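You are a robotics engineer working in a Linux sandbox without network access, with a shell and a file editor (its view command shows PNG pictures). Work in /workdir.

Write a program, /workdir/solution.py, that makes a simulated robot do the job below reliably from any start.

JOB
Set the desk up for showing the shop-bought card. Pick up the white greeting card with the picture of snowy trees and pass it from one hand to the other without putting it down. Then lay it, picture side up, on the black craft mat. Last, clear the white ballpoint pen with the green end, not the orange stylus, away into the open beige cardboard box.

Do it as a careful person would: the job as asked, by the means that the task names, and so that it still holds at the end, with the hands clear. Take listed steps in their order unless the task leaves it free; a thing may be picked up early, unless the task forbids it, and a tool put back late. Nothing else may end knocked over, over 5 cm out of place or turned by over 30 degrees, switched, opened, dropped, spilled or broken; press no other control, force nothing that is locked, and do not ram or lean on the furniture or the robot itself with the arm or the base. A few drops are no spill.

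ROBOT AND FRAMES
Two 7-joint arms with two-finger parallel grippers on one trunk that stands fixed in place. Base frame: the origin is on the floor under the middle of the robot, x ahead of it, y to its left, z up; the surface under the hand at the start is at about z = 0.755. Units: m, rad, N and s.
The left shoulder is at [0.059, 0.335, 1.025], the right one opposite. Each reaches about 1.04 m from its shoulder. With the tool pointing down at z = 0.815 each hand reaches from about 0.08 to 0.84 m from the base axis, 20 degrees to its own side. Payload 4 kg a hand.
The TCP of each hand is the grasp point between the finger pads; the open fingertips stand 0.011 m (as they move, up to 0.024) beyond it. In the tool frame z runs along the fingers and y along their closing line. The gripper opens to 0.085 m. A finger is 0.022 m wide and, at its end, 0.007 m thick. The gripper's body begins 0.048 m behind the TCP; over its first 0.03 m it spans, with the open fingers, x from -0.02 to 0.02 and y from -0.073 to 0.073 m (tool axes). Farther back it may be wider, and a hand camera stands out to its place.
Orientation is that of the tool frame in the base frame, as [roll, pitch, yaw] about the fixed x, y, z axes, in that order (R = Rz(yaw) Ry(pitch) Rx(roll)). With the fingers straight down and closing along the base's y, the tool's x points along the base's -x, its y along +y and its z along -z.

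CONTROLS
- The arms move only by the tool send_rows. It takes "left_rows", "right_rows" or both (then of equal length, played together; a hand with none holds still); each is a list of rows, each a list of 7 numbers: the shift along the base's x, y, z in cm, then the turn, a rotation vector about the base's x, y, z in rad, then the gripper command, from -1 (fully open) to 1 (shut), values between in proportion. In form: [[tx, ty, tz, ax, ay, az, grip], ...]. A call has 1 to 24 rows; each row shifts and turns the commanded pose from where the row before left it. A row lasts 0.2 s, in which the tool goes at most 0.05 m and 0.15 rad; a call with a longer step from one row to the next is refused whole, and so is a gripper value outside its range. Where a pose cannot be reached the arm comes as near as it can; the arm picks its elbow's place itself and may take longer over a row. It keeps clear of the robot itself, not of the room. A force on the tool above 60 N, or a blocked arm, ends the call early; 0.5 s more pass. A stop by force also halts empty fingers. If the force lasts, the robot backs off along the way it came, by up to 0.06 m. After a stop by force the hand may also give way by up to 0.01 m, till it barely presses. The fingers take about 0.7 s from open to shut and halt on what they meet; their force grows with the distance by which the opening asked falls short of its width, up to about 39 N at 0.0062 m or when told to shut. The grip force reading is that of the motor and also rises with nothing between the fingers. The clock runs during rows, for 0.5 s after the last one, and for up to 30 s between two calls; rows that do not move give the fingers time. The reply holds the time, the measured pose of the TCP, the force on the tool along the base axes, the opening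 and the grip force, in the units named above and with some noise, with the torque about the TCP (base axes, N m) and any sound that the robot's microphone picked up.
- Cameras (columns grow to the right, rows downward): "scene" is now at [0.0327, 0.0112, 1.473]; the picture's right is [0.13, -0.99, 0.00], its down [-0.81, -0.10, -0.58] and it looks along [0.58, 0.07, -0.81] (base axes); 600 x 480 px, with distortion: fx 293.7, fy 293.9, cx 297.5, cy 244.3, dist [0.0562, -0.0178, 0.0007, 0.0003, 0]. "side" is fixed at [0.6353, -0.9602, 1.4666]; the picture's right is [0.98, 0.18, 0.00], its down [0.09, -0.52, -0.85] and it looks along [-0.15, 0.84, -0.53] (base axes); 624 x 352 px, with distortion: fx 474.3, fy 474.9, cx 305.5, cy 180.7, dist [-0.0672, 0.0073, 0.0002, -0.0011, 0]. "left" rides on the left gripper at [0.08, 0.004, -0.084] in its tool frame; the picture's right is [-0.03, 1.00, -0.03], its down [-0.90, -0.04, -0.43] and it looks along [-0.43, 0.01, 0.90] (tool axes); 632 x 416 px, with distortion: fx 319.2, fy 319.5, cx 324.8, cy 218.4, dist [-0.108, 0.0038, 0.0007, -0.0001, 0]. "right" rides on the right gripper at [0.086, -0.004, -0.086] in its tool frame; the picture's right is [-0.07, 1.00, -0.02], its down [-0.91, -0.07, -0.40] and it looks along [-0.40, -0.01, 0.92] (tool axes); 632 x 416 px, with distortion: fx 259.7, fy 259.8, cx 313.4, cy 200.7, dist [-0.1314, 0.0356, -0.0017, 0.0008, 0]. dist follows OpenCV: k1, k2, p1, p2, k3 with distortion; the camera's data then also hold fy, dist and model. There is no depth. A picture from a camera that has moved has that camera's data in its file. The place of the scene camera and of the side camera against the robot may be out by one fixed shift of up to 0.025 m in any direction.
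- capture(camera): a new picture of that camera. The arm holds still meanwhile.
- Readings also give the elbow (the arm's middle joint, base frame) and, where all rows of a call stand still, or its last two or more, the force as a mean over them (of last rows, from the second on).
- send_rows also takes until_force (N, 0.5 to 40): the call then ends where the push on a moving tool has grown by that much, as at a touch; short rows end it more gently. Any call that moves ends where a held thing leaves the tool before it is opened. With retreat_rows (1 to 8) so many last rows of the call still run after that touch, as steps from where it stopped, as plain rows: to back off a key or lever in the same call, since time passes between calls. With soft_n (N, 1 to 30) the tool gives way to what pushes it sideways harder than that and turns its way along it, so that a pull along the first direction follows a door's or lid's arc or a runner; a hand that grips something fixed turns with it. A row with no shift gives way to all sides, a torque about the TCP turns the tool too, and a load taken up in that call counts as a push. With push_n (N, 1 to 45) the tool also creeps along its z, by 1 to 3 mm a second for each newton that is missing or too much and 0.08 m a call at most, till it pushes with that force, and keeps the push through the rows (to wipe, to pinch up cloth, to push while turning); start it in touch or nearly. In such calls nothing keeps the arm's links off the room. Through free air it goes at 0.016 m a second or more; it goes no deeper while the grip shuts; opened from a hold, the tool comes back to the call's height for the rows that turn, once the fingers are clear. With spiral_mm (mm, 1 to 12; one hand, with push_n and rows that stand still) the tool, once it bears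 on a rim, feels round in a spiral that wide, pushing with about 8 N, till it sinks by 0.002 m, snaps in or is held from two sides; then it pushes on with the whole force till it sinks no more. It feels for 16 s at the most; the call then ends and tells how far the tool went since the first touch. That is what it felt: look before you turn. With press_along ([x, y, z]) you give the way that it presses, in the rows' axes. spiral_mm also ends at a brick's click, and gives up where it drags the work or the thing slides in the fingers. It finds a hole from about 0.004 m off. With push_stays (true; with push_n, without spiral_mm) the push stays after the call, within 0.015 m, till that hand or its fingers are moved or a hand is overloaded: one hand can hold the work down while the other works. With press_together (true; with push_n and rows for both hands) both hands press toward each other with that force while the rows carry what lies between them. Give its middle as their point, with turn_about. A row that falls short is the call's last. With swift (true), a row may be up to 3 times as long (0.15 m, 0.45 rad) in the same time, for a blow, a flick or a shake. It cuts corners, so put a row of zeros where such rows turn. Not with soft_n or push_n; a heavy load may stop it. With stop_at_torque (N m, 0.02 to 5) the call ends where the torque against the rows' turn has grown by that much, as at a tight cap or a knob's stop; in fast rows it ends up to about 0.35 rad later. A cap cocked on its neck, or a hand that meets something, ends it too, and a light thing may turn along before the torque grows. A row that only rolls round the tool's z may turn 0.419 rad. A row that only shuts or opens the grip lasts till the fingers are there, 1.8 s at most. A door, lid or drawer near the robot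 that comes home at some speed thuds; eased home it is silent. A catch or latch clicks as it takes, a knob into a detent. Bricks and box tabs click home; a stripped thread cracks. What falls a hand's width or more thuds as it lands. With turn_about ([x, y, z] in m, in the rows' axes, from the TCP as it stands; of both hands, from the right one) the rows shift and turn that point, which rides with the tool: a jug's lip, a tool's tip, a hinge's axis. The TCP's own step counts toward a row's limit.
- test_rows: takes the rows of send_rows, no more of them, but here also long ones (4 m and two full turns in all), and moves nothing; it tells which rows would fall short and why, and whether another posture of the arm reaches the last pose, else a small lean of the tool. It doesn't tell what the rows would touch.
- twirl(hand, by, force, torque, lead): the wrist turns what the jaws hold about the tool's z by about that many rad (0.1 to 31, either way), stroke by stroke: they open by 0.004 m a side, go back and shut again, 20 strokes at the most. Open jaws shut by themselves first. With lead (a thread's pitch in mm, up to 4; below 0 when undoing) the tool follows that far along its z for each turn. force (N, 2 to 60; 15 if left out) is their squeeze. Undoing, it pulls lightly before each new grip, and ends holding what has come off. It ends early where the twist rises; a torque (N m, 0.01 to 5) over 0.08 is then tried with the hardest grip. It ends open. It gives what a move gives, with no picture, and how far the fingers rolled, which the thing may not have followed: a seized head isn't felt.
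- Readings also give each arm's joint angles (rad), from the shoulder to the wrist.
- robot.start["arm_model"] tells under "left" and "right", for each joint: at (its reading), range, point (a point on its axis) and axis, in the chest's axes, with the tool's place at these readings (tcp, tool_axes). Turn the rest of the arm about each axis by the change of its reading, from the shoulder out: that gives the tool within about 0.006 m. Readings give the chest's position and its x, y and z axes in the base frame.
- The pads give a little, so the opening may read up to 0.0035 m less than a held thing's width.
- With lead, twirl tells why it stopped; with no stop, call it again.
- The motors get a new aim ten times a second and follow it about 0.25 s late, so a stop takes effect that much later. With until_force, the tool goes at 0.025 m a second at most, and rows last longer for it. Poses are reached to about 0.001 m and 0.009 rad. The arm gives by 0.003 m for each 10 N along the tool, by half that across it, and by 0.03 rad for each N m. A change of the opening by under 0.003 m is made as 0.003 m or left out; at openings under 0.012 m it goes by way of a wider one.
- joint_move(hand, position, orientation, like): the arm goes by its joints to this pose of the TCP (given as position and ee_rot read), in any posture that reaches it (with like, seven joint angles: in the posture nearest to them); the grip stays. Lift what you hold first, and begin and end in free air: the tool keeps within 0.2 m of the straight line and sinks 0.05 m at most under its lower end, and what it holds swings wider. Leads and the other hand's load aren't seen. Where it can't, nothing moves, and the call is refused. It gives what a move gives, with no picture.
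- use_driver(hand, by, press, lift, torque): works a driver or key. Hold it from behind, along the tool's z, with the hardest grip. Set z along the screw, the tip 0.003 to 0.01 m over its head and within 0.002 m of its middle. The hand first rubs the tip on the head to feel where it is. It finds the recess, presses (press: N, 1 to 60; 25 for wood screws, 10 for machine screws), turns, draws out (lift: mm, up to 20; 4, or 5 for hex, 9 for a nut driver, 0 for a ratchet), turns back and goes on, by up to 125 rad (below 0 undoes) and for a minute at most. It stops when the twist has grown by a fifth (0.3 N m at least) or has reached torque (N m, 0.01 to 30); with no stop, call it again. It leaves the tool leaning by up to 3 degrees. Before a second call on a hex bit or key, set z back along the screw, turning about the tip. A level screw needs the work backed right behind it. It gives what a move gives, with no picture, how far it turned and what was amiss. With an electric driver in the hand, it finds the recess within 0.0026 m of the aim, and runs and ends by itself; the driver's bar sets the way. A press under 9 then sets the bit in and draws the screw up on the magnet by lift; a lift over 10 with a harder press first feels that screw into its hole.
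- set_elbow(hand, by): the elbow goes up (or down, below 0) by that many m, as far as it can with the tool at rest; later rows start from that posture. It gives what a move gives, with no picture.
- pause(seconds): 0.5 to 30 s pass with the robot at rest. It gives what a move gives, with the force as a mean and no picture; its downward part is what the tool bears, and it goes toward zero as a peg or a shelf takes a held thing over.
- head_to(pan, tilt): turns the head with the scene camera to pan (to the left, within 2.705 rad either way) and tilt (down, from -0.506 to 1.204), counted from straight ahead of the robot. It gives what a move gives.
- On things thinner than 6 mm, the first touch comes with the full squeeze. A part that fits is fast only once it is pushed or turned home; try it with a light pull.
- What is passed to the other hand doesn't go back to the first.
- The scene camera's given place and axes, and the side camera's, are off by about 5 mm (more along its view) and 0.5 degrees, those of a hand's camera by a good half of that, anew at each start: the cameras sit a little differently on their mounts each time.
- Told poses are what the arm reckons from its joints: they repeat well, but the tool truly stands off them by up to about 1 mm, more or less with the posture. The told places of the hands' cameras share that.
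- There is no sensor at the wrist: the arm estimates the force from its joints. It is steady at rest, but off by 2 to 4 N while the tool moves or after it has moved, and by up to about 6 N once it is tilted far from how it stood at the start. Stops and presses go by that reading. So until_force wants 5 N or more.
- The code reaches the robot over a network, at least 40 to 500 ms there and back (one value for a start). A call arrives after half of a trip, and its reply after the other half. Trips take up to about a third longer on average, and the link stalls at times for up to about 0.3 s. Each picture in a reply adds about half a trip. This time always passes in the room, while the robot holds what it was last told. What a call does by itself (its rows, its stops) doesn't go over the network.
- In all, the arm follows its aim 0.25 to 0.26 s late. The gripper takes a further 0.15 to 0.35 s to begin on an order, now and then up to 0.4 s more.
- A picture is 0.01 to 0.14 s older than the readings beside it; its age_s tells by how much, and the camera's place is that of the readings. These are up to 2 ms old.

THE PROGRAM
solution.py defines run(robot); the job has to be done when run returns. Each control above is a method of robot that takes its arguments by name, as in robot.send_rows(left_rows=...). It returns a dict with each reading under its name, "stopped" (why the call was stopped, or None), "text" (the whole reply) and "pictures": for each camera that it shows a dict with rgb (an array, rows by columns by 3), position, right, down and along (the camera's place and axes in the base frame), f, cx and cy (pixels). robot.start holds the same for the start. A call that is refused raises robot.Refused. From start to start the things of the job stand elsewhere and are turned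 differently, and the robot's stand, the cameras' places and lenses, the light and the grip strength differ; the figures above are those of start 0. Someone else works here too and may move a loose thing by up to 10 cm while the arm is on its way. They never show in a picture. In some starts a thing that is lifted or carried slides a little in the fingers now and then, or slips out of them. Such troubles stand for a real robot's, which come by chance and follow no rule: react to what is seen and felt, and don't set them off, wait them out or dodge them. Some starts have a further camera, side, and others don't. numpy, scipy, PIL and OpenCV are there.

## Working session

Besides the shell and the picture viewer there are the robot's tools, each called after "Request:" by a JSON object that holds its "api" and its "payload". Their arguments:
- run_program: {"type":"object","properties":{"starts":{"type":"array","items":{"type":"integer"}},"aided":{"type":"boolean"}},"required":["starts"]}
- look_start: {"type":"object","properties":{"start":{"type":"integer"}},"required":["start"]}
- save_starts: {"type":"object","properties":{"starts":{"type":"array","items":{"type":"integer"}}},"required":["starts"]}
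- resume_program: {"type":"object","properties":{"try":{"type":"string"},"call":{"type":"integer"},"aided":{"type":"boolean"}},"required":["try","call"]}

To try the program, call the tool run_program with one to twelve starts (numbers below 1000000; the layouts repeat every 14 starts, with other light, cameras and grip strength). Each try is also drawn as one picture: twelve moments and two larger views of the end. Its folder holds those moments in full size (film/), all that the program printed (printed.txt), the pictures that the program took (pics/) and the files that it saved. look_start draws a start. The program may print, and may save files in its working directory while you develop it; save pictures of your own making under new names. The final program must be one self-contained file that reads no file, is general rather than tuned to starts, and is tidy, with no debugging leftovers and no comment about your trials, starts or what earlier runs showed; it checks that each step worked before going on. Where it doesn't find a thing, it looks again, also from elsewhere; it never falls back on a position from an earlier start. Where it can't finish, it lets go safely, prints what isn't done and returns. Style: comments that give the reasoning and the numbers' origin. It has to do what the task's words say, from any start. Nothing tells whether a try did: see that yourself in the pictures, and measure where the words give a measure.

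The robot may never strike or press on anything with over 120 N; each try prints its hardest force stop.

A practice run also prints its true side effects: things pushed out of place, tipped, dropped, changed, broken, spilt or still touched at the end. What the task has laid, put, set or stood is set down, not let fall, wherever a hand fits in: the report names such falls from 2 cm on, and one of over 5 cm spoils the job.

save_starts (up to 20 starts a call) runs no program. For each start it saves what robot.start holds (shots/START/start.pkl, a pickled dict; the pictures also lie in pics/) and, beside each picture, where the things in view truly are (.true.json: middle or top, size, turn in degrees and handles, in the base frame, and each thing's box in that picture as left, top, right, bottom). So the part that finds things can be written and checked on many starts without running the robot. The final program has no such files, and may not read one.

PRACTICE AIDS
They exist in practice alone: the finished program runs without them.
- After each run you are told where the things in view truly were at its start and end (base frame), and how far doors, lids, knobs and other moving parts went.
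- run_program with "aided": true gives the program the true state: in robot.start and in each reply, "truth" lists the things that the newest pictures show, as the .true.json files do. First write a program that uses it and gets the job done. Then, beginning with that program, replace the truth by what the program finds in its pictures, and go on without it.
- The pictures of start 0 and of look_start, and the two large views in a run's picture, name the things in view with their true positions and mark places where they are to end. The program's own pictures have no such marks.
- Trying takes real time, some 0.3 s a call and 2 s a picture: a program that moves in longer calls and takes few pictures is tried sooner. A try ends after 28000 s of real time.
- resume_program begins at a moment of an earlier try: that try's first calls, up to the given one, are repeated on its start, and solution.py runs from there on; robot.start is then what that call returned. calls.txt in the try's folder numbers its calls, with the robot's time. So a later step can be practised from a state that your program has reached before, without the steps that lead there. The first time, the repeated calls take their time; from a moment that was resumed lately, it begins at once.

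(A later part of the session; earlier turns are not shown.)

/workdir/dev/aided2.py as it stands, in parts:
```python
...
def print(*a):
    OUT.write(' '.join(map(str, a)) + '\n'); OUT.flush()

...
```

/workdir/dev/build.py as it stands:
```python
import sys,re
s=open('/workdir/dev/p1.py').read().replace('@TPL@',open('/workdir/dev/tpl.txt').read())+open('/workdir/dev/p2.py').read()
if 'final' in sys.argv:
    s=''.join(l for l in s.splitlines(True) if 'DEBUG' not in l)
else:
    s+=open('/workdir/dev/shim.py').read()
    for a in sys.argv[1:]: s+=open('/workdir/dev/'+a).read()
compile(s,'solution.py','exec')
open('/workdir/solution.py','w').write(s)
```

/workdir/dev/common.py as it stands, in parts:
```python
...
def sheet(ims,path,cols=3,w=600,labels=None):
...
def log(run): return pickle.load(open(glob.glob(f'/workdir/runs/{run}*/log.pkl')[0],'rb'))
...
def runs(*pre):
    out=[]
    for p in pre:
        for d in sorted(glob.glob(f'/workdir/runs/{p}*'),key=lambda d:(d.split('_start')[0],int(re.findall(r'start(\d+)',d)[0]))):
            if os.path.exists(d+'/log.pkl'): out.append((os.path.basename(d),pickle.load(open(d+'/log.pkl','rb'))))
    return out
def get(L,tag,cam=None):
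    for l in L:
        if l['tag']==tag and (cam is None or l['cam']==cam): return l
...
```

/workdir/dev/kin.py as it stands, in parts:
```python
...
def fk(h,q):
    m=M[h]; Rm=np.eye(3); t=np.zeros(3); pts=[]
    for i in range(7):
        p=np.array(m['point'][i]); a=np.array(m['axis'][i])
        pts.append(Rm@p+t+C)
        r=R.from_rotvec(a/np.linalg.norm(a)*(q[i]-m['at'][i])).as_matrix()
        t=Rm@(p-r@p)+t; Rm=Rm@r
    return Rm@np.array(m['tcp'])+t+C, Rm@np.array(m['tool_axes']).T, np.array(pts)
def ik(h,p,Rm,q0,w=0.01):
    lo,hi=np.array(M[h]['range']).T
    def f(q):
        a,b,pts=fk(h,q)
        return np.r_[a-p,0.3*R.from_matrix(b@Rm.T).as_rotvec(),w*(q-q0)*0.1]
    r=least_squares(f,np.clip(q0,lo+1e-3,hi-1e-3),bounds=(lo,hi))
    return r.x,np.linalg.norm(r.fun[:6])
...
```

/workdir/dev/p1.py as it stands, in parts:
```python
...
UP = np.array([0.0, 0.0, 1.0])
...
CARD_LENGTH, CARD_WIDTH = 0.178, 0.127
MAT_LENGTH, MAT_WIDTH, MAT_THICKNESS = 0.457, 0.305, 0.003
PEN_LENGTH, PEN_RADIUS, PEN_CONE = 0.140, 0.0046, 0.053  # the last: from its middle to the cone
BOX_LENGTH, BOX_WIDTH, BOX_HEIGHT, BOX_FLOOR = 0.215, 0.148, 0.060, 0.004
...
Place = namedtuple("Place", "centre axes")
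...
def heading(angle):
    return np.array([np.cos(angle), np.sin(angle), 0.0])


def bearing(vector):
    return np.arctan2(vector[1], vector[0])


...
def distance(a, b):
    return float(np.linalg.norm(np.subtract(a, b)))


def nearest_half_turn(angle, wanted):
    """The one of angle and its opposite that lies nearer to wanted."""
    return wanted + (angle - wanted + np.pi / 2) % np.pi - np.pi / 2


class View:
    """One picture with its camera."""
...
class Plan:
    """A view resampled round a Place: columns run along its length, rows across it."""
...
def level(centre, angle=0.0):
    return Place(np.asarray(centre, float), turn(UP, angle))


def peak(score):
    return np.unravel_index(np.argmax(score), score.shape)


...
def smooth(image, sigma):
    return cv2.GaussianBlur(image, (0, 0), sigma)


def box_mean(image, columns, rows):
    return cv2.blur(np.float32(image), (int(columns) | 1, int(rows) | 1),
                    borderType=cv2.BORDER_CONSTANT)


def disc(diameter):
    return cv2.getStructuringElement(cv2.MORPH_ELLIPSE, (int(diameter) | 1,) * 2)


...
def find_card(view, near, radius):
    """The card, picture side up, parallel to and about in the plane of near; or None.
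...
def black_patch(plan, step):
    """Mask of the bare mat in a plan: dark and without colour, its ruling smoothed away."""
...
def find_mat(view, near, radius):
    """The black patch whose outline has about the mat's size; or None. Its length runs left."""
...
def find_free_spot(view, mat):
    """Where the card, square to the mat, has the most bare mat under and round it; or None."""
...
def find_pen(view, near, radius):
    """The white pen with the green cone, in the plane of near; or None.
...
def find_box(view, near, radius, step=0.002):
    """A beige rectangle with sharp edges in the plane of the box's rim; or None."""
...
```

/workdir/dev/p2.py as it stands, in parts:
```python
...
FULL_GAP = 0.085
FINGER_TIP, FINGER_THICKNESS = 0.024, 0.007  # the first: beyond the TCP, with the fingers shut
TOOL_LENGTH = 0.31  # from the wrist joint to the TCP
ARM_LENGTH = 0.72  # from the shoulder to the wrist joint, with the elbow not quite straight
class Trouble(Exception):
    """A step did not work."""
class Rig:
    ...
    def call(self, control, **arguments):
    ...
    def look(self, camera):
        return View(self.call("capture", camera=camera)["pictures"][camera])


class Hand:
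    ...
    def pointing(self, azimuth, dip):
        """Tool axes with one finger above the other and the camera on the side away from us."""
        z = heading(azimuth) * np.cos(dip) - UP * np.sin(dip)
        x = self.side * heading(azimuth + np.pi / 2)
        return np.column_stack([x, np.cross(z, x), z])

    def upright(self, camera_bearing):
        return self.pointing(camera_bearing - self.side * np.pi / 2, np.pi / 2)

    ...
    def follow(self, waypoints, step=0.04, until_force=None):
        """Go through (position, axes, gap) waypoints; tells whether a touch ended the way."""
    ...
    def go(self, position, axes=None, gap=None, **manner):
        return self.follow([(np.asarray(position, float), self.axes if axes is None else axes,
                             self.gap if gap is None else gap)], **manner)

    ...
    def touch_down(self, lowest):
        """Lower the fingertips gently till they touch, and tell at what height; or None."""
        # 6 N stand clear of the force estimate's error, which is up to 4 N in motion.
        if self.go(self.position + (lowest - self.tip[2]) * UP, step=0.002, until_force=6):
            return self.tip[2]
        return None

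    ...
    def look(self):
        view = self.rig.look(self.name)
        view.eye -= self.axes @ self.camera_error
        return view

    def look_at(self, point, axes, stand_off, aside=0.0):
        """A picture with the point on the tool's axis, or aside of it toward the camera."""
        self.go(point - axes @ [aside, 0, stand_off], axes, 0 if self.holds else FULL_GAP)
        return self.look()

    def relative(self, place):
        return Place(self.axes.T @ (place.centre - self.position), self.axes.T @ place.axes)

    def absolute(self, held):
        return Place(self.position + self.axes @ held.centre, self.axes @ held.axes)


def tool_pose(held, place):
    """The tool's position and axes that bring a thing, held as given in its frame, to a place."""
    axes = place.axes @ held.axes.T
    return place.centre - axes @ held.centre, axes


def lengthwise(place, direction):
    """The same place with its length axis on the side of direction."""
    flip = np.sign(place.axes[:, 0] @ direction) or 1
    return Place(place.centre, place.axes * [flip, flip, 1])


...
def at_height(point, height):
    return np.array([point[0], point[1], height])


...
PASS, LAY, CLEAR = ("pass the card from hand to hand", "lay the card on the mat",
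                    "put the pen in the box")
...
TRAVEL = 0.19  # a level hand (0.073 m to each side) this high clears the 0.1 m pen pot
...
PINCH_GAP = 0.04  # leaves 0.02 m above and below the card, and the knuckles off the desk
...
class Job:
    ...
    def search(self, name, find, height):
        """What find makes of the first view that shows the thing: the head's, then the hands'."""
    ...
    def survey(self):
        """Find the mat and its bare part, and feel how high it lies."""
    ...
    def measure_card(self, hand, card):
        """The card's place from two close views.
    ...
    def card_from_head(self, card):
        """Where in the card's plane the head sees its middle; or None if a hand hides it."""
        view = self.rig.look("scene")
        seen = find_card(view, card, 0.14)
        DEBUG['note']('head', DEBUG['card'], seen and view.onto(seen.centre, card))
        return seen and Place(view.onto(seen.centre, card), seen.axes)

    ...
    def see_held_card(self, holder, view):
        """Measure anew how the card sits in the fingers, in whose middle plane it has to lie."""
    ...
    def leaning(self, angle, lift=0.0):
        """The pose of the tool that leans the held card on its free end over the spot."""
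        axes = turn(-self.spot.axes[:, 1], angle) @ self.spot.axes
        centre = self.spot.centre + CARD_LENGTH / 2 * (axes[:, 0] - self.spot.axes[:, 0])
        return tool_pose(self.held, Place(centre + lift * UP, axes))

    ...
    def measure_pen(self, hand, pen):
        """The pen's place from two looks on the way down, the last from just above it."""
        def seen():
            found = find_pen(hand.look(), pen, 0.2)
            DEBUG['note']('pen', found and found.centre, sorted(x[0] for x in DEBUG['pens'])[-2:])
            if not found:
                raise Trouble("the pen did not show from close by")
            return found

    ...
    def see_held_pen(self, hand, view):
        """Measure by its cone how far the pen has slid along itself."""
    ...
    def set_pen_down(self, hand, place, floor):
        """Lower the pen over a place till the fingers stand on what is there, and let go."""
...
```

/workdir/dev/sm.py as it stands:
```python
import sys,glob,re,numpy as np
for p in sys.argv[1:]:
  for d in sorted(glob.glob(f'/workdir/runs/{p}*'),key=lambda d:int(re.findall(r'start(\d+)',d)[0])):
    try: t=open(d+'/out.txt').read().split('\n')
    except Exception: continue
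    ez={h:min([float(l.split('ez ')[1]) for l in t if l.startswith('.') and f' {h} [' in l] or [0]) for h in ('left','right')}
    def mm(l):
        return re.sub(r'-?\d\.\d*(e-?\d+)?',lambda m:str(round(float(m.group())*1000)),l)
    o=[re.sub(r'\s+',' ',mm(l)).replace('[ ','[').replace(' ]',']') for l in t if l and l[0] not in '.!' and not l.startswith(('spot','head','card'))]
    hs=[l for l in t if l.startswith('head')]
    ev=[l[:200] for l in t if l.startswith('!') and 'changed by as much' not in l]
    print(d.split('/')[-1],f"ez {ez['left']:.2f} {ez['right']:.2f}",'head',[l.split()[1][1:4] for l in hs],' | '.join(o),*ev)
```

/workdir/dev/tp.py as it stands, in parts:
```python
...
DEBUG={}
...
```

View /workdir/pics/v.png

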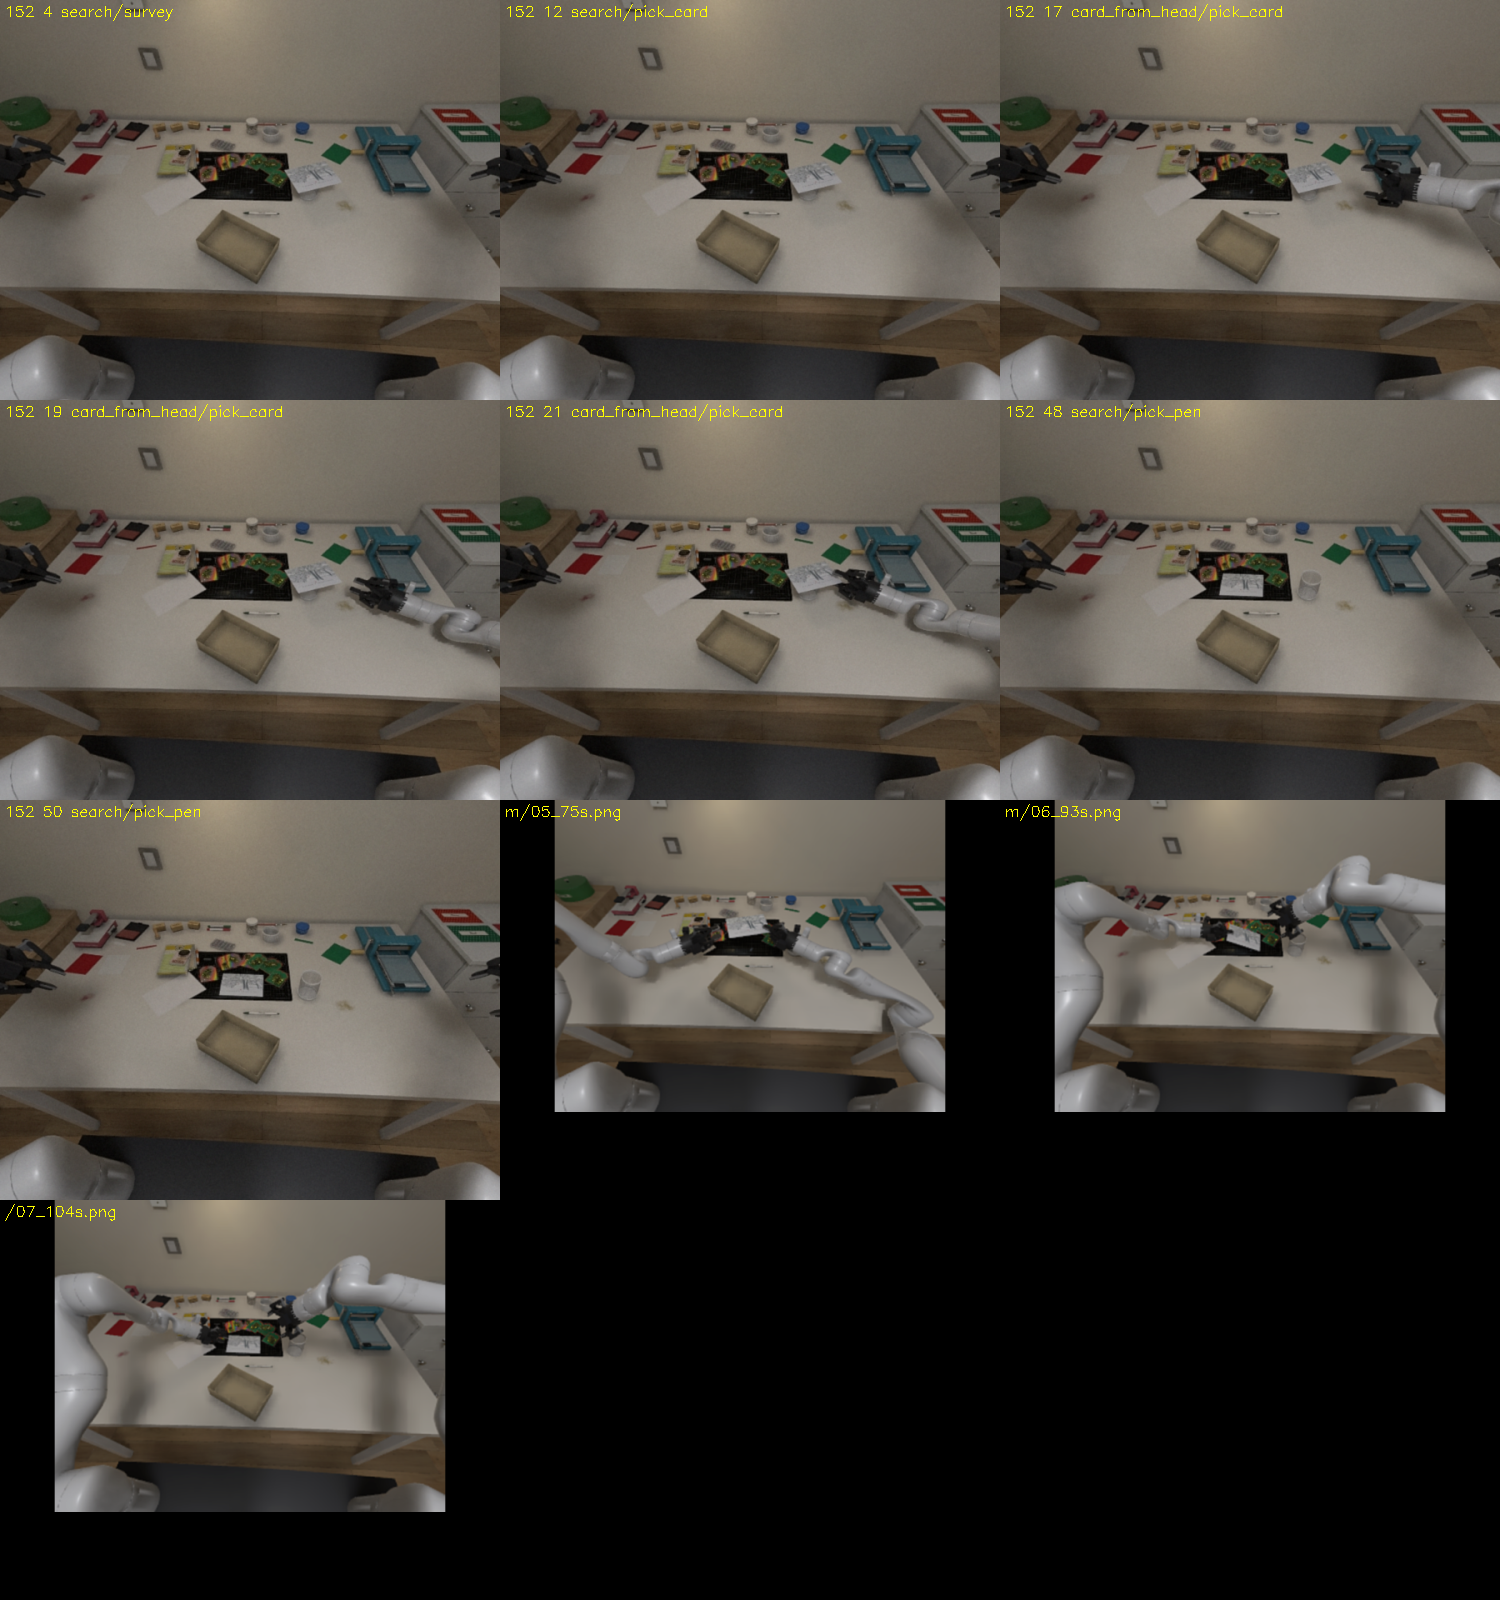

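```bash
cd /workdir/dev; cat > k3.py <<'E'
from kin import *
import re,glob,sys
np.set_printoptions(precision=2,suppress=True,linewidth=200)
def jac(h,q):
    p,Rm,_=fk(h,q); J=[]
    for i in range(7):
        d=np.zeros(7); d[i]=1e-5; a,b,_=fk(h,q+d); J.append(np.r_[a-p,R.from_matrix(b@Rm.T).as_rotvec()]/1e-5)
    return p,Rm,np.array(J).T
def mn(h,q,p1,R1,n=25):
    p0,R0,_=fk(h,q); rv=R.from_matrix(R1@R0.T).as_rotvec()
    for t in list(np.linspace(0,1,n+1)[1:])+[1]:
        p,Rm,J=jac(h,q); e=np.r_[p0+(p1-p0)*t-p,R.from_matrix(R.from_rotvec(rv*t).as_matrix()@R0@Rm.T).as_rotvec()]
        q=q+J.T@np.linalg.solve(J@J.T+1e-4*np.eye(6),e)
    return q
def seq(d,h):
    o=[]
    for l in open(d+'/out.txt'):
        if l[0]=='.' and f' {h} [' in l and 'head_to' not in l and 'pause' not in l:
            o.append((l.split()[3],np.array(eval(l.split(' q ')[1].split(' ez')[0]))))
    return o
if __name__=='__main__':
  for d in sorted(glob.glob('../runs/006*'))[::2]+['../runs/006_start152']:
    S=seq(d,'right')[:-1]; S=[s for s in S if not s[0].startswith('grip')]
    q=S[0][1]; z=[]
    for t,qq in S[1:]:
        q=mn('right',q,*fk('right',qq)[:2]); z.append(fk('right',q)[2][3][2])
    print(d[-3:],'real',np.array([fk('right',qq)[2][3][2] for t,qq in S[1:]]),'\n    sim ',np.array(z))
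    for like in ([0,.7,0,2,1,-1,-1.5],):
        q,e=ik('right',*fk('right',S[2][1])[:2],np.array(like,float)); z=[fk('right',q)[2][3][2]]; Q=[q]
        for t,qq in S[3:]:
            q=mn('right',q,*fk('right',qq)[:2]); z.append(fk('right',q)[2][3][2]); Q.append(q)
        print('    like     ',np.array(z),round(e,3),Q[0],np.abs(Q).max(0))
E
python3 k3.py
```

```text
140 real [1.39 1.31 1.06 1.05 1.12 0.87 1.   1.25 1.25] 
    sim  [1.39 1.35 1.12 1.11 1.19 1.18 1.19 1.41 1.41]
    like      [1.36 1.14 1.15 1.22 1.24 1.25 1.41 1.41] 0.0 [-0.42  0.65  0.34  1.94  1.66 -1.28 -2.19] [0.63 1.29 0.34 1.99 2.31 1.7  3.48]
142 real [1.39 1.29 1.04 1.03 1.1  0.85 0.88 1.2  1.2 ] 
    sim  [1.39 1.36 1.11 1.11 1.18 1.17 1.18 1.35 1.35]
    like      [1.37 1.15 1.15 1.22 1.25 1.26 1.42 1.42] 0.0 [-0.36  0.61  0.26  2.04  1.58 -1.18 -2.15] [0.56 1.28 0.26 2.04 2.42 1.66 3.71]
144 real [1.36 1.25 0.8  0.82 0.9  0.95 0.96 1.38 1.4 ] 
    sim  [1.36 1.3  1.1  1.1  1.18 1.13 1.15 1.34 1.36]
    like      [1.37 1.18 1.18 1.27 1.24 1.26 1.38 1.4 ] 0.0 [-0.19  0.6   0.13  1.98  1.41 -0.96 -2.22] [0.74 1.2  0.41 2.14 2.44 1.67 3.95]
147 real [1.4  1.31 0.9  0.81 0.85 1.08 1.1  1.42 1.42] 
    sim  [1.4  1.36 1.15 1.14 1.23 1.19 1.2  1.42 1.42]
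    like      [1.36 1.17 1.18 1.27 1.23 1.24 1.42 1.42] 0.0 [-0.47  0.63  0.36  1.97  1.71 -1.33 -2.16] [0.68 1.21 0.36 2.16 2.28 1.73 3.46]
149 real [1.34 1.22 0.95 0.94 1.01 0.85 0.85 1.21 1.21] 
    sim  [1.34 1.21 0.96 0.95 1.02 0.84 0.84 1.18 1.19]
    like      [1.36 1.14 1.13 1.21 1.24 1.25 1.29 1.3 ] 0.0 [-0.15  0.63  0.05  2.    1.29 -0.89 -2.15] [0.36 1.32 1.3  2.09 1.43 1.46 2.15]
151 real [1.38 1.29 1.   0.98 1.05 0.88 0.93 1.24 1.24] 
    sim  [1.38 1.35 1.12 1.11 1.2  1.18 1.19 1.34 1.34]
    like      [1.36 1.16 1.17 1.25 1.25 1.26 1.41 1.41] 0.0 [-0.36  0.64  0.28  1.97  1.58 -1.2  -2.19] [0.57 1.23 0.28 2.02 2.37 1.62 3.63]
152 real [1.4  1.28 1.04 1.03 1.1  0.82 0.84 1.2  1.2 ] 
    sim  [1.4  1.35 1.11 1.1  1.18 1.17 1.18 1.38 1.37]
    like      [1.37 1.14 1.14 1.22 1.25 1.25 1.42 1.42] 0.0 [-0.36  0.61  0.25  2.06  1.55 -1.17 -2.11] [0.55 1.29 0.25 2.13 2.45 1.64 3.71]
```

```bash
cd /workdir/dev; cat > tb.py <<'E'
from tp import *
TB={0:(.444,.139,38),1:(.34,.109,91),2:(.44,.26,86),3:(.383,.373,-68),4:(.415,.248,-172),5:(.378,.153,53),6:(.464,.362,-178),7:(.447,.134,-168),8:(.475,.352,-148),9:(.422,.178,-7),10:(.361,-.006,-94),11:(.453,.357,-30),12:(.434,.066,152),13:(.365,.486,-162)}
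MOVED={152:(.404,.009,151)}
def boxviews(*pre):
    for n,L in runs(*pre):
        s=int(n.split('start')[1]); top=float(re.findall(r'top (\S+)',open(f'../runs/{n}/out.txt').read())[0])
        for l in L:
            if l['cam']!='scene' and ('into_box' in l['tag'] or 'put_pen' in l['tag']):
                x,y,a=MOVED.get(s,TB[s%14]); yield s,l,level([x,y,top+.057],np.radians(a+90))
if __name__=='__main__':
    A=[];lab=[]
    for s,l,t in boxviews('006'):
        if s in (142,141,150,152):
            v=View(l['pic']); p=Plan(v,t,.40,.27,.001)
            A.append(p.rgb*220);lab.append(s)
            r,g,b=np.moveaxis(np.log(smooth(p.rgb,2)+.03),2,0); A.append((r-b)*400+30);lab.append('')
    sheet(A,'../pics/v.png',4,400,lab)
E
python3 tb.py
```

```text
(no output)
```

View /workdir/pics/v.png

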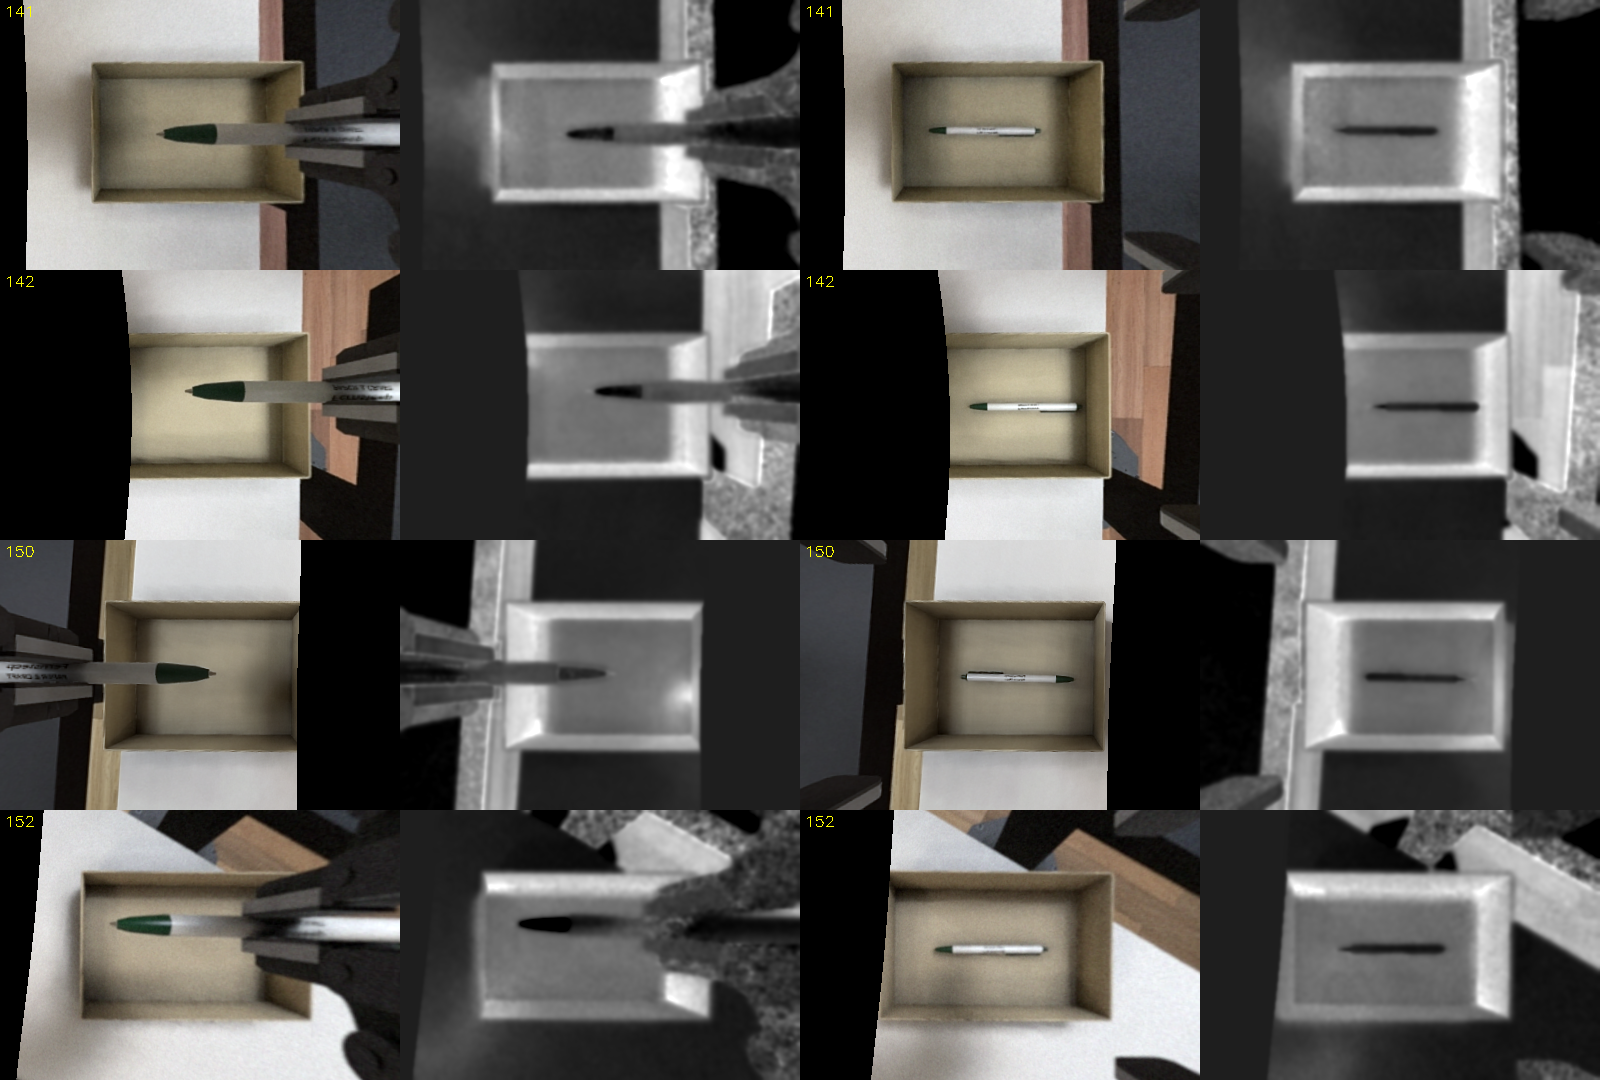

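```bash
cd /workdir/dev; cat > ed.py <<'E'
class F:
    def __init__(s,p): s.p='/workdir/dev/'+p; s.s=open(s.p).read()
    def r(s,a,b):
        assert s.s.count(a)==1,(s.s.count(a),a); s.s=s.s.replace(a,b)
    def between(s,a,b,new):
        assert s.s.count(a)==1,a
        i=s.s.index(a); j=s.s.index(b,i+1); s.s=s.s[:i]+new+s.s[j:]
    def w(s): open(s.p,'w').write(s.s)
E
python3 - <<'E'
from ed import F
f=F('p1.py')
f.r('''    plan = Plan(view, near, 2 * radius, 2 * radius, step)
    # Closing''','''    plan = Plan(view, near, 2 * radius + MAT_WIDTH, 2 * radius + MAT_WIDTH, step)
    # Closing''')
f.between('def find_free_spot(','# --------------------------------------------------------------------------- the pen and box','''def find_free_spot(view, near, length, width, least):
    """Where in a rectangle the card has the most bare mat under and round it.

    None unless at least that share of what is under it is bare.
    """
    step = 0.002
    plan = Plan(view, near, length, width, step)
    bare = black_patch(plan, step)
    shares = [box_mean(bare, (CARD_LENGTH + 2 * rim) / step, (CARD_WIDTH + 2 * rim) / step)
              for rim in (0.0, 0.006, 0.012, 0.02)]
    best = peak(np.average(shares, axis=0, weights=[8, 4, 2, 1]))
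    DEBUG['spot'] = [round(float(s[best]), 3) for s in shares]; DEBUG['bare'] = bare
    return Place(plan.points[best], near.axes) if shares[0][best] > least else None


def mat_round_card(view, card):
    """The share of bare mat in a band from 6 to 14 mm outside the card's edges."""
    step = 0.002
    bare = black_patch(Plan(view, card, CARD_LENGTH + 0.028, CARD_WIDTH + 0.028, step), step)
    band = np.ones(bare.shape, bool)
    band[4:-4, 4:-4] = False
    return bare[band].mean()


def mat_stayed(before, after, mat):
    """Whether two views from one pose show the mat and the things on it at one place."""
    plans = [Plan(view, mat, MAT_LENGTH + 0.04, MAT_WIDTH + 0.04, 0.002) for view in (before, after)]
    a, b = (np.clip(smooth(plan.rgb, 1) - smooth(plan.rgb, 3), -0.03, 0.03) for plan in plans)
    # The hand and card cover a third of the mat; once it is shifted, next to nothing matches.
    DEBUG['stayed'] = (a * b).sum() / np.sqrt((a * a).sum() * (b * b).sum())
    return (a * b).sum() > 0.35 * np.sqrt((a * a).sum() * (b * b).sum())


''')
f.between('def green_spots(','    ring = ','''def greenness(plan, sigma):
    rgb = smooth(plan.rgb, sigma)
    return np.maximum(rgb[..., 1] - 0.7 * rgb[..., 0] - 0.3 * rgb[..., 2], 0) / (rgb.mean(2) + 0.2)


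def green_spots(plan, step):
    """The places of the plainest small green spots; green paper is too large."""
    green = greenness(plan, 0.002 / step)
''')
f.r("def find_pen(view, near, radius):","def find_pen(view, near, radius, least=0.6):")
f.r('''    # On the pen the parts explain 0.8 and more, on clutter up to about 0.6.
    return pen if share > 0.7 else None''','''    return pen if share > least else None''')
f.r('''    a pen's parts, each of one colour. The stylus has orange bands and no green: it cannot pass.
''','''    a pen's parts, each of one colour, that explain at least the given share of it. The stylus
    has orange bands and no green: it cannot pass.
''')
f.r('''        across, along = (np.clip(rise / 0.1, -1, 1) for rise in np.gradient(blue - red))
''','''        within = cv2.erode(np.uint8(plan.inside), disc(7))
        across, along = (np.clip(rise / 0.1, -1, 1) * within for rise in np.gradient(blue - red))
''')
f.r("first - 2 * sign * offset, 2 * slack)","first - 2 * sign * offset, 3 * slack // 2)")
f.r("weak > 0.5 * strong","weak > 0.7 * strong")
f.w()

f=F('p2.py')
f.between("    def reaches_down(self, point):","    def follow(",'''    def twist(self, point, camera_bearing):
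        """How far the wrist is turned from its middle with the tool upright over point."""
        return (camera_bearing - bearing(point - self.shoulder) + np.pi) % (2 * np.pi) - np.pi

    def reaches_down(self, point):
        return distance(point + TOOL_LENGTH * UP, self.shoulder) < ARM_LENGTH

''')
f.r('''    def grip(self, gap):''','''    def hover(self, position, camera_bearing):
        """Go to an upright pose, turning the way that keeps the wrist within its range."""
        middle = (self.position + position) / 2
        twist = (self.twist(self.position, bearing(self.axes[:, 0]))
                 + self.twist(position, camera_bearing)) / 2
        gap = 0 if self.holds else FULL_GAP
        self.follow([(middle, self.upright(bearing(middle - self.shoulder) + twist), gap),
                     (position, self.upright(camera_bearing), gap)])

    def lift_elbow(self):
        """With the tool level the elbow sags on every move; from its top it stays off the desk."""
        with suppress(Trouble):
            self.rig.call("set_elbow", hand=self.name, by=0.3)

    def grip(self, gap):''')
f.r('''        work_area = level([0.6, 0.05, self.desk + height]), 0.6  # all that the hands reach''','''        work_area = level([0.33, 0, self.desk + height]), 0.62  # as far out as the hands can work''')
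f.between("    def survey(self):","    def measure_card(",'''    def survey(self):
        """Find the mat and its bare part, at the height felt there."""
        def mat_and_spot(view, *area):
            mat = find_mat(view, *area)
            spot = mat and find_free_spot(view, mat, MAT_LENGTH + 0.04, MAT_WIDTH + 0.04, 0.6)
            return spot and (mat, spot)

        mat, spot = self.search("the mat", mat_and_spot, MAT_THICKNESS)
        if not self.mat:
            self.desk = self.feel_height(spot.centre) - MAT_THICKNESS
        self.mat, self.spot = (Place(at_height(place.centre, self.desk + MAT_THICKNESS), place.axes)
                               for place in (mat, spot))

    def feel_height(self, point):
        hand = self.left
        axes = hand.pointing(radians(-20), radians(70))  # upright, it would not reach the mat
        hand.follow([(point - FINGER_TIP * axes[:, 2] + height * UP, axes, 0)
                     for height in (0.15, 0.03)])
        # The force estimate may jump in free air, but not twice at one height.
        first = hand.touch_down(point[2] - 0.04)
        hand.go(hand.position + 0.005 * UP)
        second = hand.touch_down(point[2] - 0.04)
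        if not (first and second and abs(first - second) < 0.002):
            raise Trouble("the mat was not felt")
        DEBUG['note']('top', second - 0.001, first - second)
        return second - 0.001  # the leaning fingers touch with an edge, 1 mm below their middle

''')
f.r('''        before = self.card_from_head(card)
        for short, step in ((0.08, 0.04), (0, 0.012)):
''','''        before = self.card_from_head(card)
        hand.lift_elbow()
        hand.go(at_height(position - 0.08 * axes[:, 2], self.desk + TRAVEL), axes, PINCH_GAP)
        for short, step in ((0.08, 0.025), (0, 0.012)):
            hand.lift_elbow()
''')
f.r('''        giver.go(*tool_pose(self.held, offered), step=0.03)
''','''        giver.lift_elbow()
        giver.go(*tool_pose(self.held, offered), step=0.03)
''')
f.between("        spot = find_free_spot(watcher.look_at(","        back, hinge = self.spot.axes",'''        before = watcher.look_at(self.spot.centre, axes, 0.33, -0.01)
        # 0.06 m all round take in the head camera's error and the rim wanted round the card.
        self.spot = find_free_spot(before, self.spot, CARD_LENGTH + 0.12, CARD_WIDTH + 0.12, 0.93)
        DEBUG['note']('spot', self.spot and self.spot.centre, DEBUG['spot'])
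        if not self.spot:
            raise Trouble("the bare part of the mat is no longer there")
        hand.follow([(*self.leaning(LEAN, lift), 0) for lift in (0.09, 0.02)], step=0.025)
        after = watcher.look()
        if not mat_stayed(before, after, self.mat):
            self.spot = None
            raise Trouble("the mat has moved")
        DEBUG['note']('stayed', DEBUG['stayed'])
        # Card and spot are seen from one pose, so that the camera's error drops out.
        self.see_held_card(hand, after)
        self.let_card_down(hand)

    def let_card_down(self, hand):
        """Stand the card's free end on the mat, open, and lower its other end on the lower finger.

        The hand steepens as it sinks, which keeps its knuckles up while its tip reaches the mat.
        """
        first, last, gap = LEAN, radians(40), 0.035
        hand.go(*self.leaning(first, 0.0005), step=0.006)
''')
f.between("        card = (find_card(hand.look_at(self.spot.centre, axes, 0.33","        self.to_do.remove(LAY)",'''        view = hand.look_at(self.spot.centre, axes, 0.33, -0.01)
        card = find_card(view, self.spot, 0.15)
        DEBUG['note']('laid', card and card.centre - self.spot.centre, card and mat_round_card(view, card))
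        if not card or mat_round_card(view, card) < 0.5:
            raise Trouble("the card does not lie on the mat")
''')
f.between("        # The camera goes on the cone's side, where","        floor = hand.touch_down(self.desk - 0.005)",'''        # From the cone's side the camera can watch the cone while the pen is carried, but the
        # wrist turns only 175 degrees each way, of which the elbow's swing may take 35.
        camera = bearing(pen.axes[:, 0])
        if abs(hand.twist(pen.centre, camera)) > radians(140):
            camera += np.pi
        hand.hover(pen.centre + PEN_LOOK * UP, camera)
        pen = seen()
        axes = hand.upright(nearest_half_turn(bearing(pen.axes[:, 0]), camera))
        hand.go(pen.centre + PEN_LOOK * UP, axes, 0.05)  # just wide enough to see between them
        if hand.go(pen.centre + 0.065 * UP, axes, step=0.005, until_force=7):
            raise Trouble("something is in the way to the pen")
        return seen()

    def reaches_box(self, hand):
        return hand.reaches_down(self.box.centre + (BOX_LOOK + 0.05) * UP)

    def pick_pen(self):
        # From afar the pen is a few pixels wide, and other things are more easily taken for it.
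        pen = self.search("the pen", partial(find_pen, least=0.75), PEN_RADIUS)
        hand = max(self.hands, key=lambda h: (h.reaches_down(pen.centre + PEN_LOOK * UP),
                                              self.reaches_box(h)))
        pen = self.measure_pen(hand, pen)
        axes = hand.upright(nearest_half_turn(bearing(pen.axes[:, 0]), bearing(hand.axes[:, 0])))
        hand.follow([(pen.centre + height * UP, axes, PEN_GAP) for height in (0.06, 0.04)])
''')
f.between("        for spot in green_spots(Plan(view, cone","    def set_pen_down(",'''        plan = Plan(view, cone, 0.1, 0.012, 0.001)
        green = smooth(greenness(plan, 1), 6)  # as broad as the cone, so that its middle is highest
        DEBUG['note']('slid', (plan.points[peak(green)] - cone.centre) @ pen.axes[:, 0], green.max())
        if self.held.axes[0, 0] > 0 and green.max() > 0.03:
            slid = (plan.points[peak(green)] - cone.centre) @ pen.axes[:, 0]
            self.held = hand.relative(Place(pen.centre + slid * pen.axes[:, 0], pen.axes))

    def look_into_box(self, hand, height):
        """A view down into the box, and the box as it shows there.

        The camera sees little beyond its own foot, so it goes over the box's far end.
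        """
        camera = nearest_half_turn(bearing(self.box.axes[:, 0]), hand.side * radians(10))
        hand.hover(self.box.centre + height * UP + 0.04 * heading(camera), camera)
        view = hand.look()
        box = find_box(view, self.box, 0.13)
        DEBUG['note']('box', box and box.centre, DEBUG['box'])
        return view, box and lengthwise(box, heading(camera))

    def measure_box(self, hand):
        """Look until the box shows about where it is aimed at, and so whole; gives that view."""
        for _ in range(3):
            aim = self.box
            view, self.box = self.look_into_box(hand, BOX_LOOK)
            if not self.box:
                break
            if distance(self.box.centre, aim.centre) < 0.02:
                return view
        raise Trouble("the box did not show from close by")

''')
f.r('''        position, axes = tool_pose(self.held, place)
        hand.go(at_height(position, self.desk + BOX_HEIGHT + 0.045), axes)''','''        position, axes = tool_pose(self.held, lengthwise(place, hand.absolute(self.held).axes[:, 0]))
        hand.go(at_height(position, self.desk + BOX_HEIGHT + 0.045), axes)''')
f.r("        if not hand.reaches_down(self.box.centre):","        if not self.reaches_box(hand):")
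f.r('''            self.set_pen_down(hand, Place(relay.centre, self.origin.axes), self.desk)
''','''            hand.hover(relay.centre + PEN_LOOK * UP, np.pi / 2)
            self.set_pen_down(hand, level(relay.centre, np.pi / 2), self.desk)
''')
f.r('''        self.see_held_pen(hand, self.look_into_box(hand))
''','''        self.measure_box(hand)
        self.look_into_box(hand, 0.10)
        view, box = self.look_into_box(hand, 0.05)
        self.see_held_pen(hand, view)
''')
f.r('''(h.reaches_down(self.box.centre),''','''(self.reaches_box(h),''')
f.r("        view = self.look_into_box(hand)\n","        view = self.measure_box(hand)\n")
f.r('''        if self.holder:
            return self.put_pen''','''        if not self.box:
            return self.locate_box
        if self.holder:
            return self.put_pen''')
f.r('''    def reaches_box(self, hand):''','''    def locate_box(self):
        self.box = self.search("the box", partial(find_box, step=0.004), BOX_HEIGHT)

    def reaches_box(self, hand):''')
f.r('''PEN_GAP = 0.028''','''LEAN = radians(22)  # of the card as it meets the mat: the gripper clears, the card does not skid
PEN_LOOK = 0.13  # from this height a pen moved by 0.1 m is still in the picture
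BOX_LOOK = 0.23  # from this height the whole box shows beside the fingers
PEN_GAP = 0.028''')
f.w()
E
sed -i "s/('spot','head','card')/('spot','head','card','top','held')/" sm.py
python3 build.py; cat > t4.py <<'E'
from tp import *
from tb import TB
for n,L in runs('005','006'):
    s=int(n.split('start')[1]); txt=open(f'../runs/{n}/out.txt').read(); top=float(re.findall(r'top (\S+)',txt)[0])
    sc=[l for l in L if l['cam']=='scene']; v=View(sc[0]['pic']); o=[]
    area=lambda h:(level([.33,0,top+h]),.62)
    m=find_mat(v,*area(0)); sp=find_free_spot(v,m,MAT_LENGTH+.04,MAT_WIDTH+.04,.6); o.append(f"mat {DEBUG['mat']:.2f} {DEBUG['spot'][0]}")
    b=find_box(v,*area(.057),.004); o.append(f"box {DEBUG['box']:.2f} {b and np.round((b.centre[:2]-TB[s%14][:2])*1e3)}")
    w=[View(l['pic']) for l in L if l['cam']=='right'][2:5]
    s2=find_free_spot(w[0],sp,CARD_LENGTH+.12,CARD_WIDTH+.12,.93); o.append(f"{np.round((s2.centre-sp.centre)[:2]*1e3)} {DEBUG['spot'][2:]}")
    mat_stayed(w[0],w[1],m); o.append(f"stay {DEBUG['stayed']:.2f}")
    for d in ([.02,0,0],[0,.03,0]):
        w[1].eye+=d; mat_stayed(w[0],w[1],m); w[1].eye-=d; o.append(f"{DEBUG['stayed']:.2f}")
    c=find_card(w[2],s2,.15); o.append(f"ring {mat_round_card(w[2],c):.2f}")
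    print(s,*o)
E
python3 t4.py
```

```text
1000 mat 0.03 1.0 box 0.69 [-26. -14.] [ 3. -2.] [1.0, 0.995] stay 0.64 -0.01 0.09 ring 1.00
2001 mat 0.02 1.0 box 0.46 [-37. -14.] [ 8. -5.] [1.0, 0.992] stay 0.63 0.03 0.12 ring 0.98
3002 mat 0.02 1.0 box 0.70 [-10.  -2.] [-25.   3.] [1.0, 0.995] stay 0.70 0.02 0.04 ring 1.00
4003 mat 0.01 1.0 box 0.54 [-13. -12.] [-21.   0.] [1.0, 0.998] stay 0.62 -0.03 0.05 ring 1.00
5004 mat 0.03 1.0 box 0.58 [-22. -10.] [-2.  6.] [1.0, 0.995] stay 0.68 -0.01 0.10 ring 0.97
6005 mat 0.01 1.0 box 0.45 [-35.  -6.] [ 8. -7.] [1.0, 0.998] stay 0.62 0.01 0.11 ring 1.00
7006 mat 0.01 1.0 box 0.51 [-26.  -6.] [-9.  3.] [1.0, 0.996] stay 0.62 0.00 0.09 ring 1.00
8007 mat 0.02 1.0 box 0.62 [-23.  -6.] [-10. -17.] [1.0, 0.99] stay 0.61 -0.03 0.11 ring 1.00
140 mat 0.02 1.0 box 0.63 [-19.  -9.] [ 1. -2.] [1.0, 0.996] stay 0.66 0.00 0.14 ring 1.00
141 mat 0.01 1.0 box 0.46 [18. -1.] [-25.   6.] [1.0, 0.996] stay 0.62 -0.01 0.09 ring 1.00
142 mat 0.02 1.0 box 0.68 [-31.   6.] [  4. -12.] [1.0, 0.992] stay 0.66 -0.00 0.17 ring 1.00
143 mat 0.01 1.0 box 0.58 [ 7. 23.] [ -8. -14.] [1.0, 0.996] stay 0.59 -0.00 0.14 ring 1.00
144 mat 0.04 1.0 box 0.42 [-25.  10.] [-19. -33.] [1.0, 0.999] stay 0.62 -0.03 0.07 ring 0.98
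145 mat 0.01 1.0 box 0.65 [-14. -25.] [-6. 20.] [1.0, 0.994] stay 0.67 0.01 0.13 ring 1.00
147 mat 0.01 1.0 box 0.60 [-18.  -7.] [-13.  -5.] [1.0, 0.994] stay 0.68 0.00 0.10 ring 1.00
148 mat 0.02 1.0 box 0.55 [-28. -16.] [-3.  0.] [1.0, 0.994] stay 0.67 -0.01 0.18 ring 1.00
149 mat 0.02 1.0 box 0.65 [-17.  -8.] [-6. 11.] [0.999, 0.995] stay 0.63 -0.02 0.08 ring 0.99
150 mat 0.03 1.0 box 0.63 [-7.  4.] [-5.  4.] [1.0, 0.997] stay 0.69 -0.01 0.19 ring 1.00
151 mat 0.03 1.0 box 0.44 [-22. -23.] [ 5. -8.] [1.0, 0.993] stay 0.53 0.02 0.16 ring 0.97
152 mat 0.02 1.0 box 0.70 [-34.  -0.] [ 7. -6.] [1.0, 0.995] stay 0.62 -0.01 0.18 ring 1.00
```

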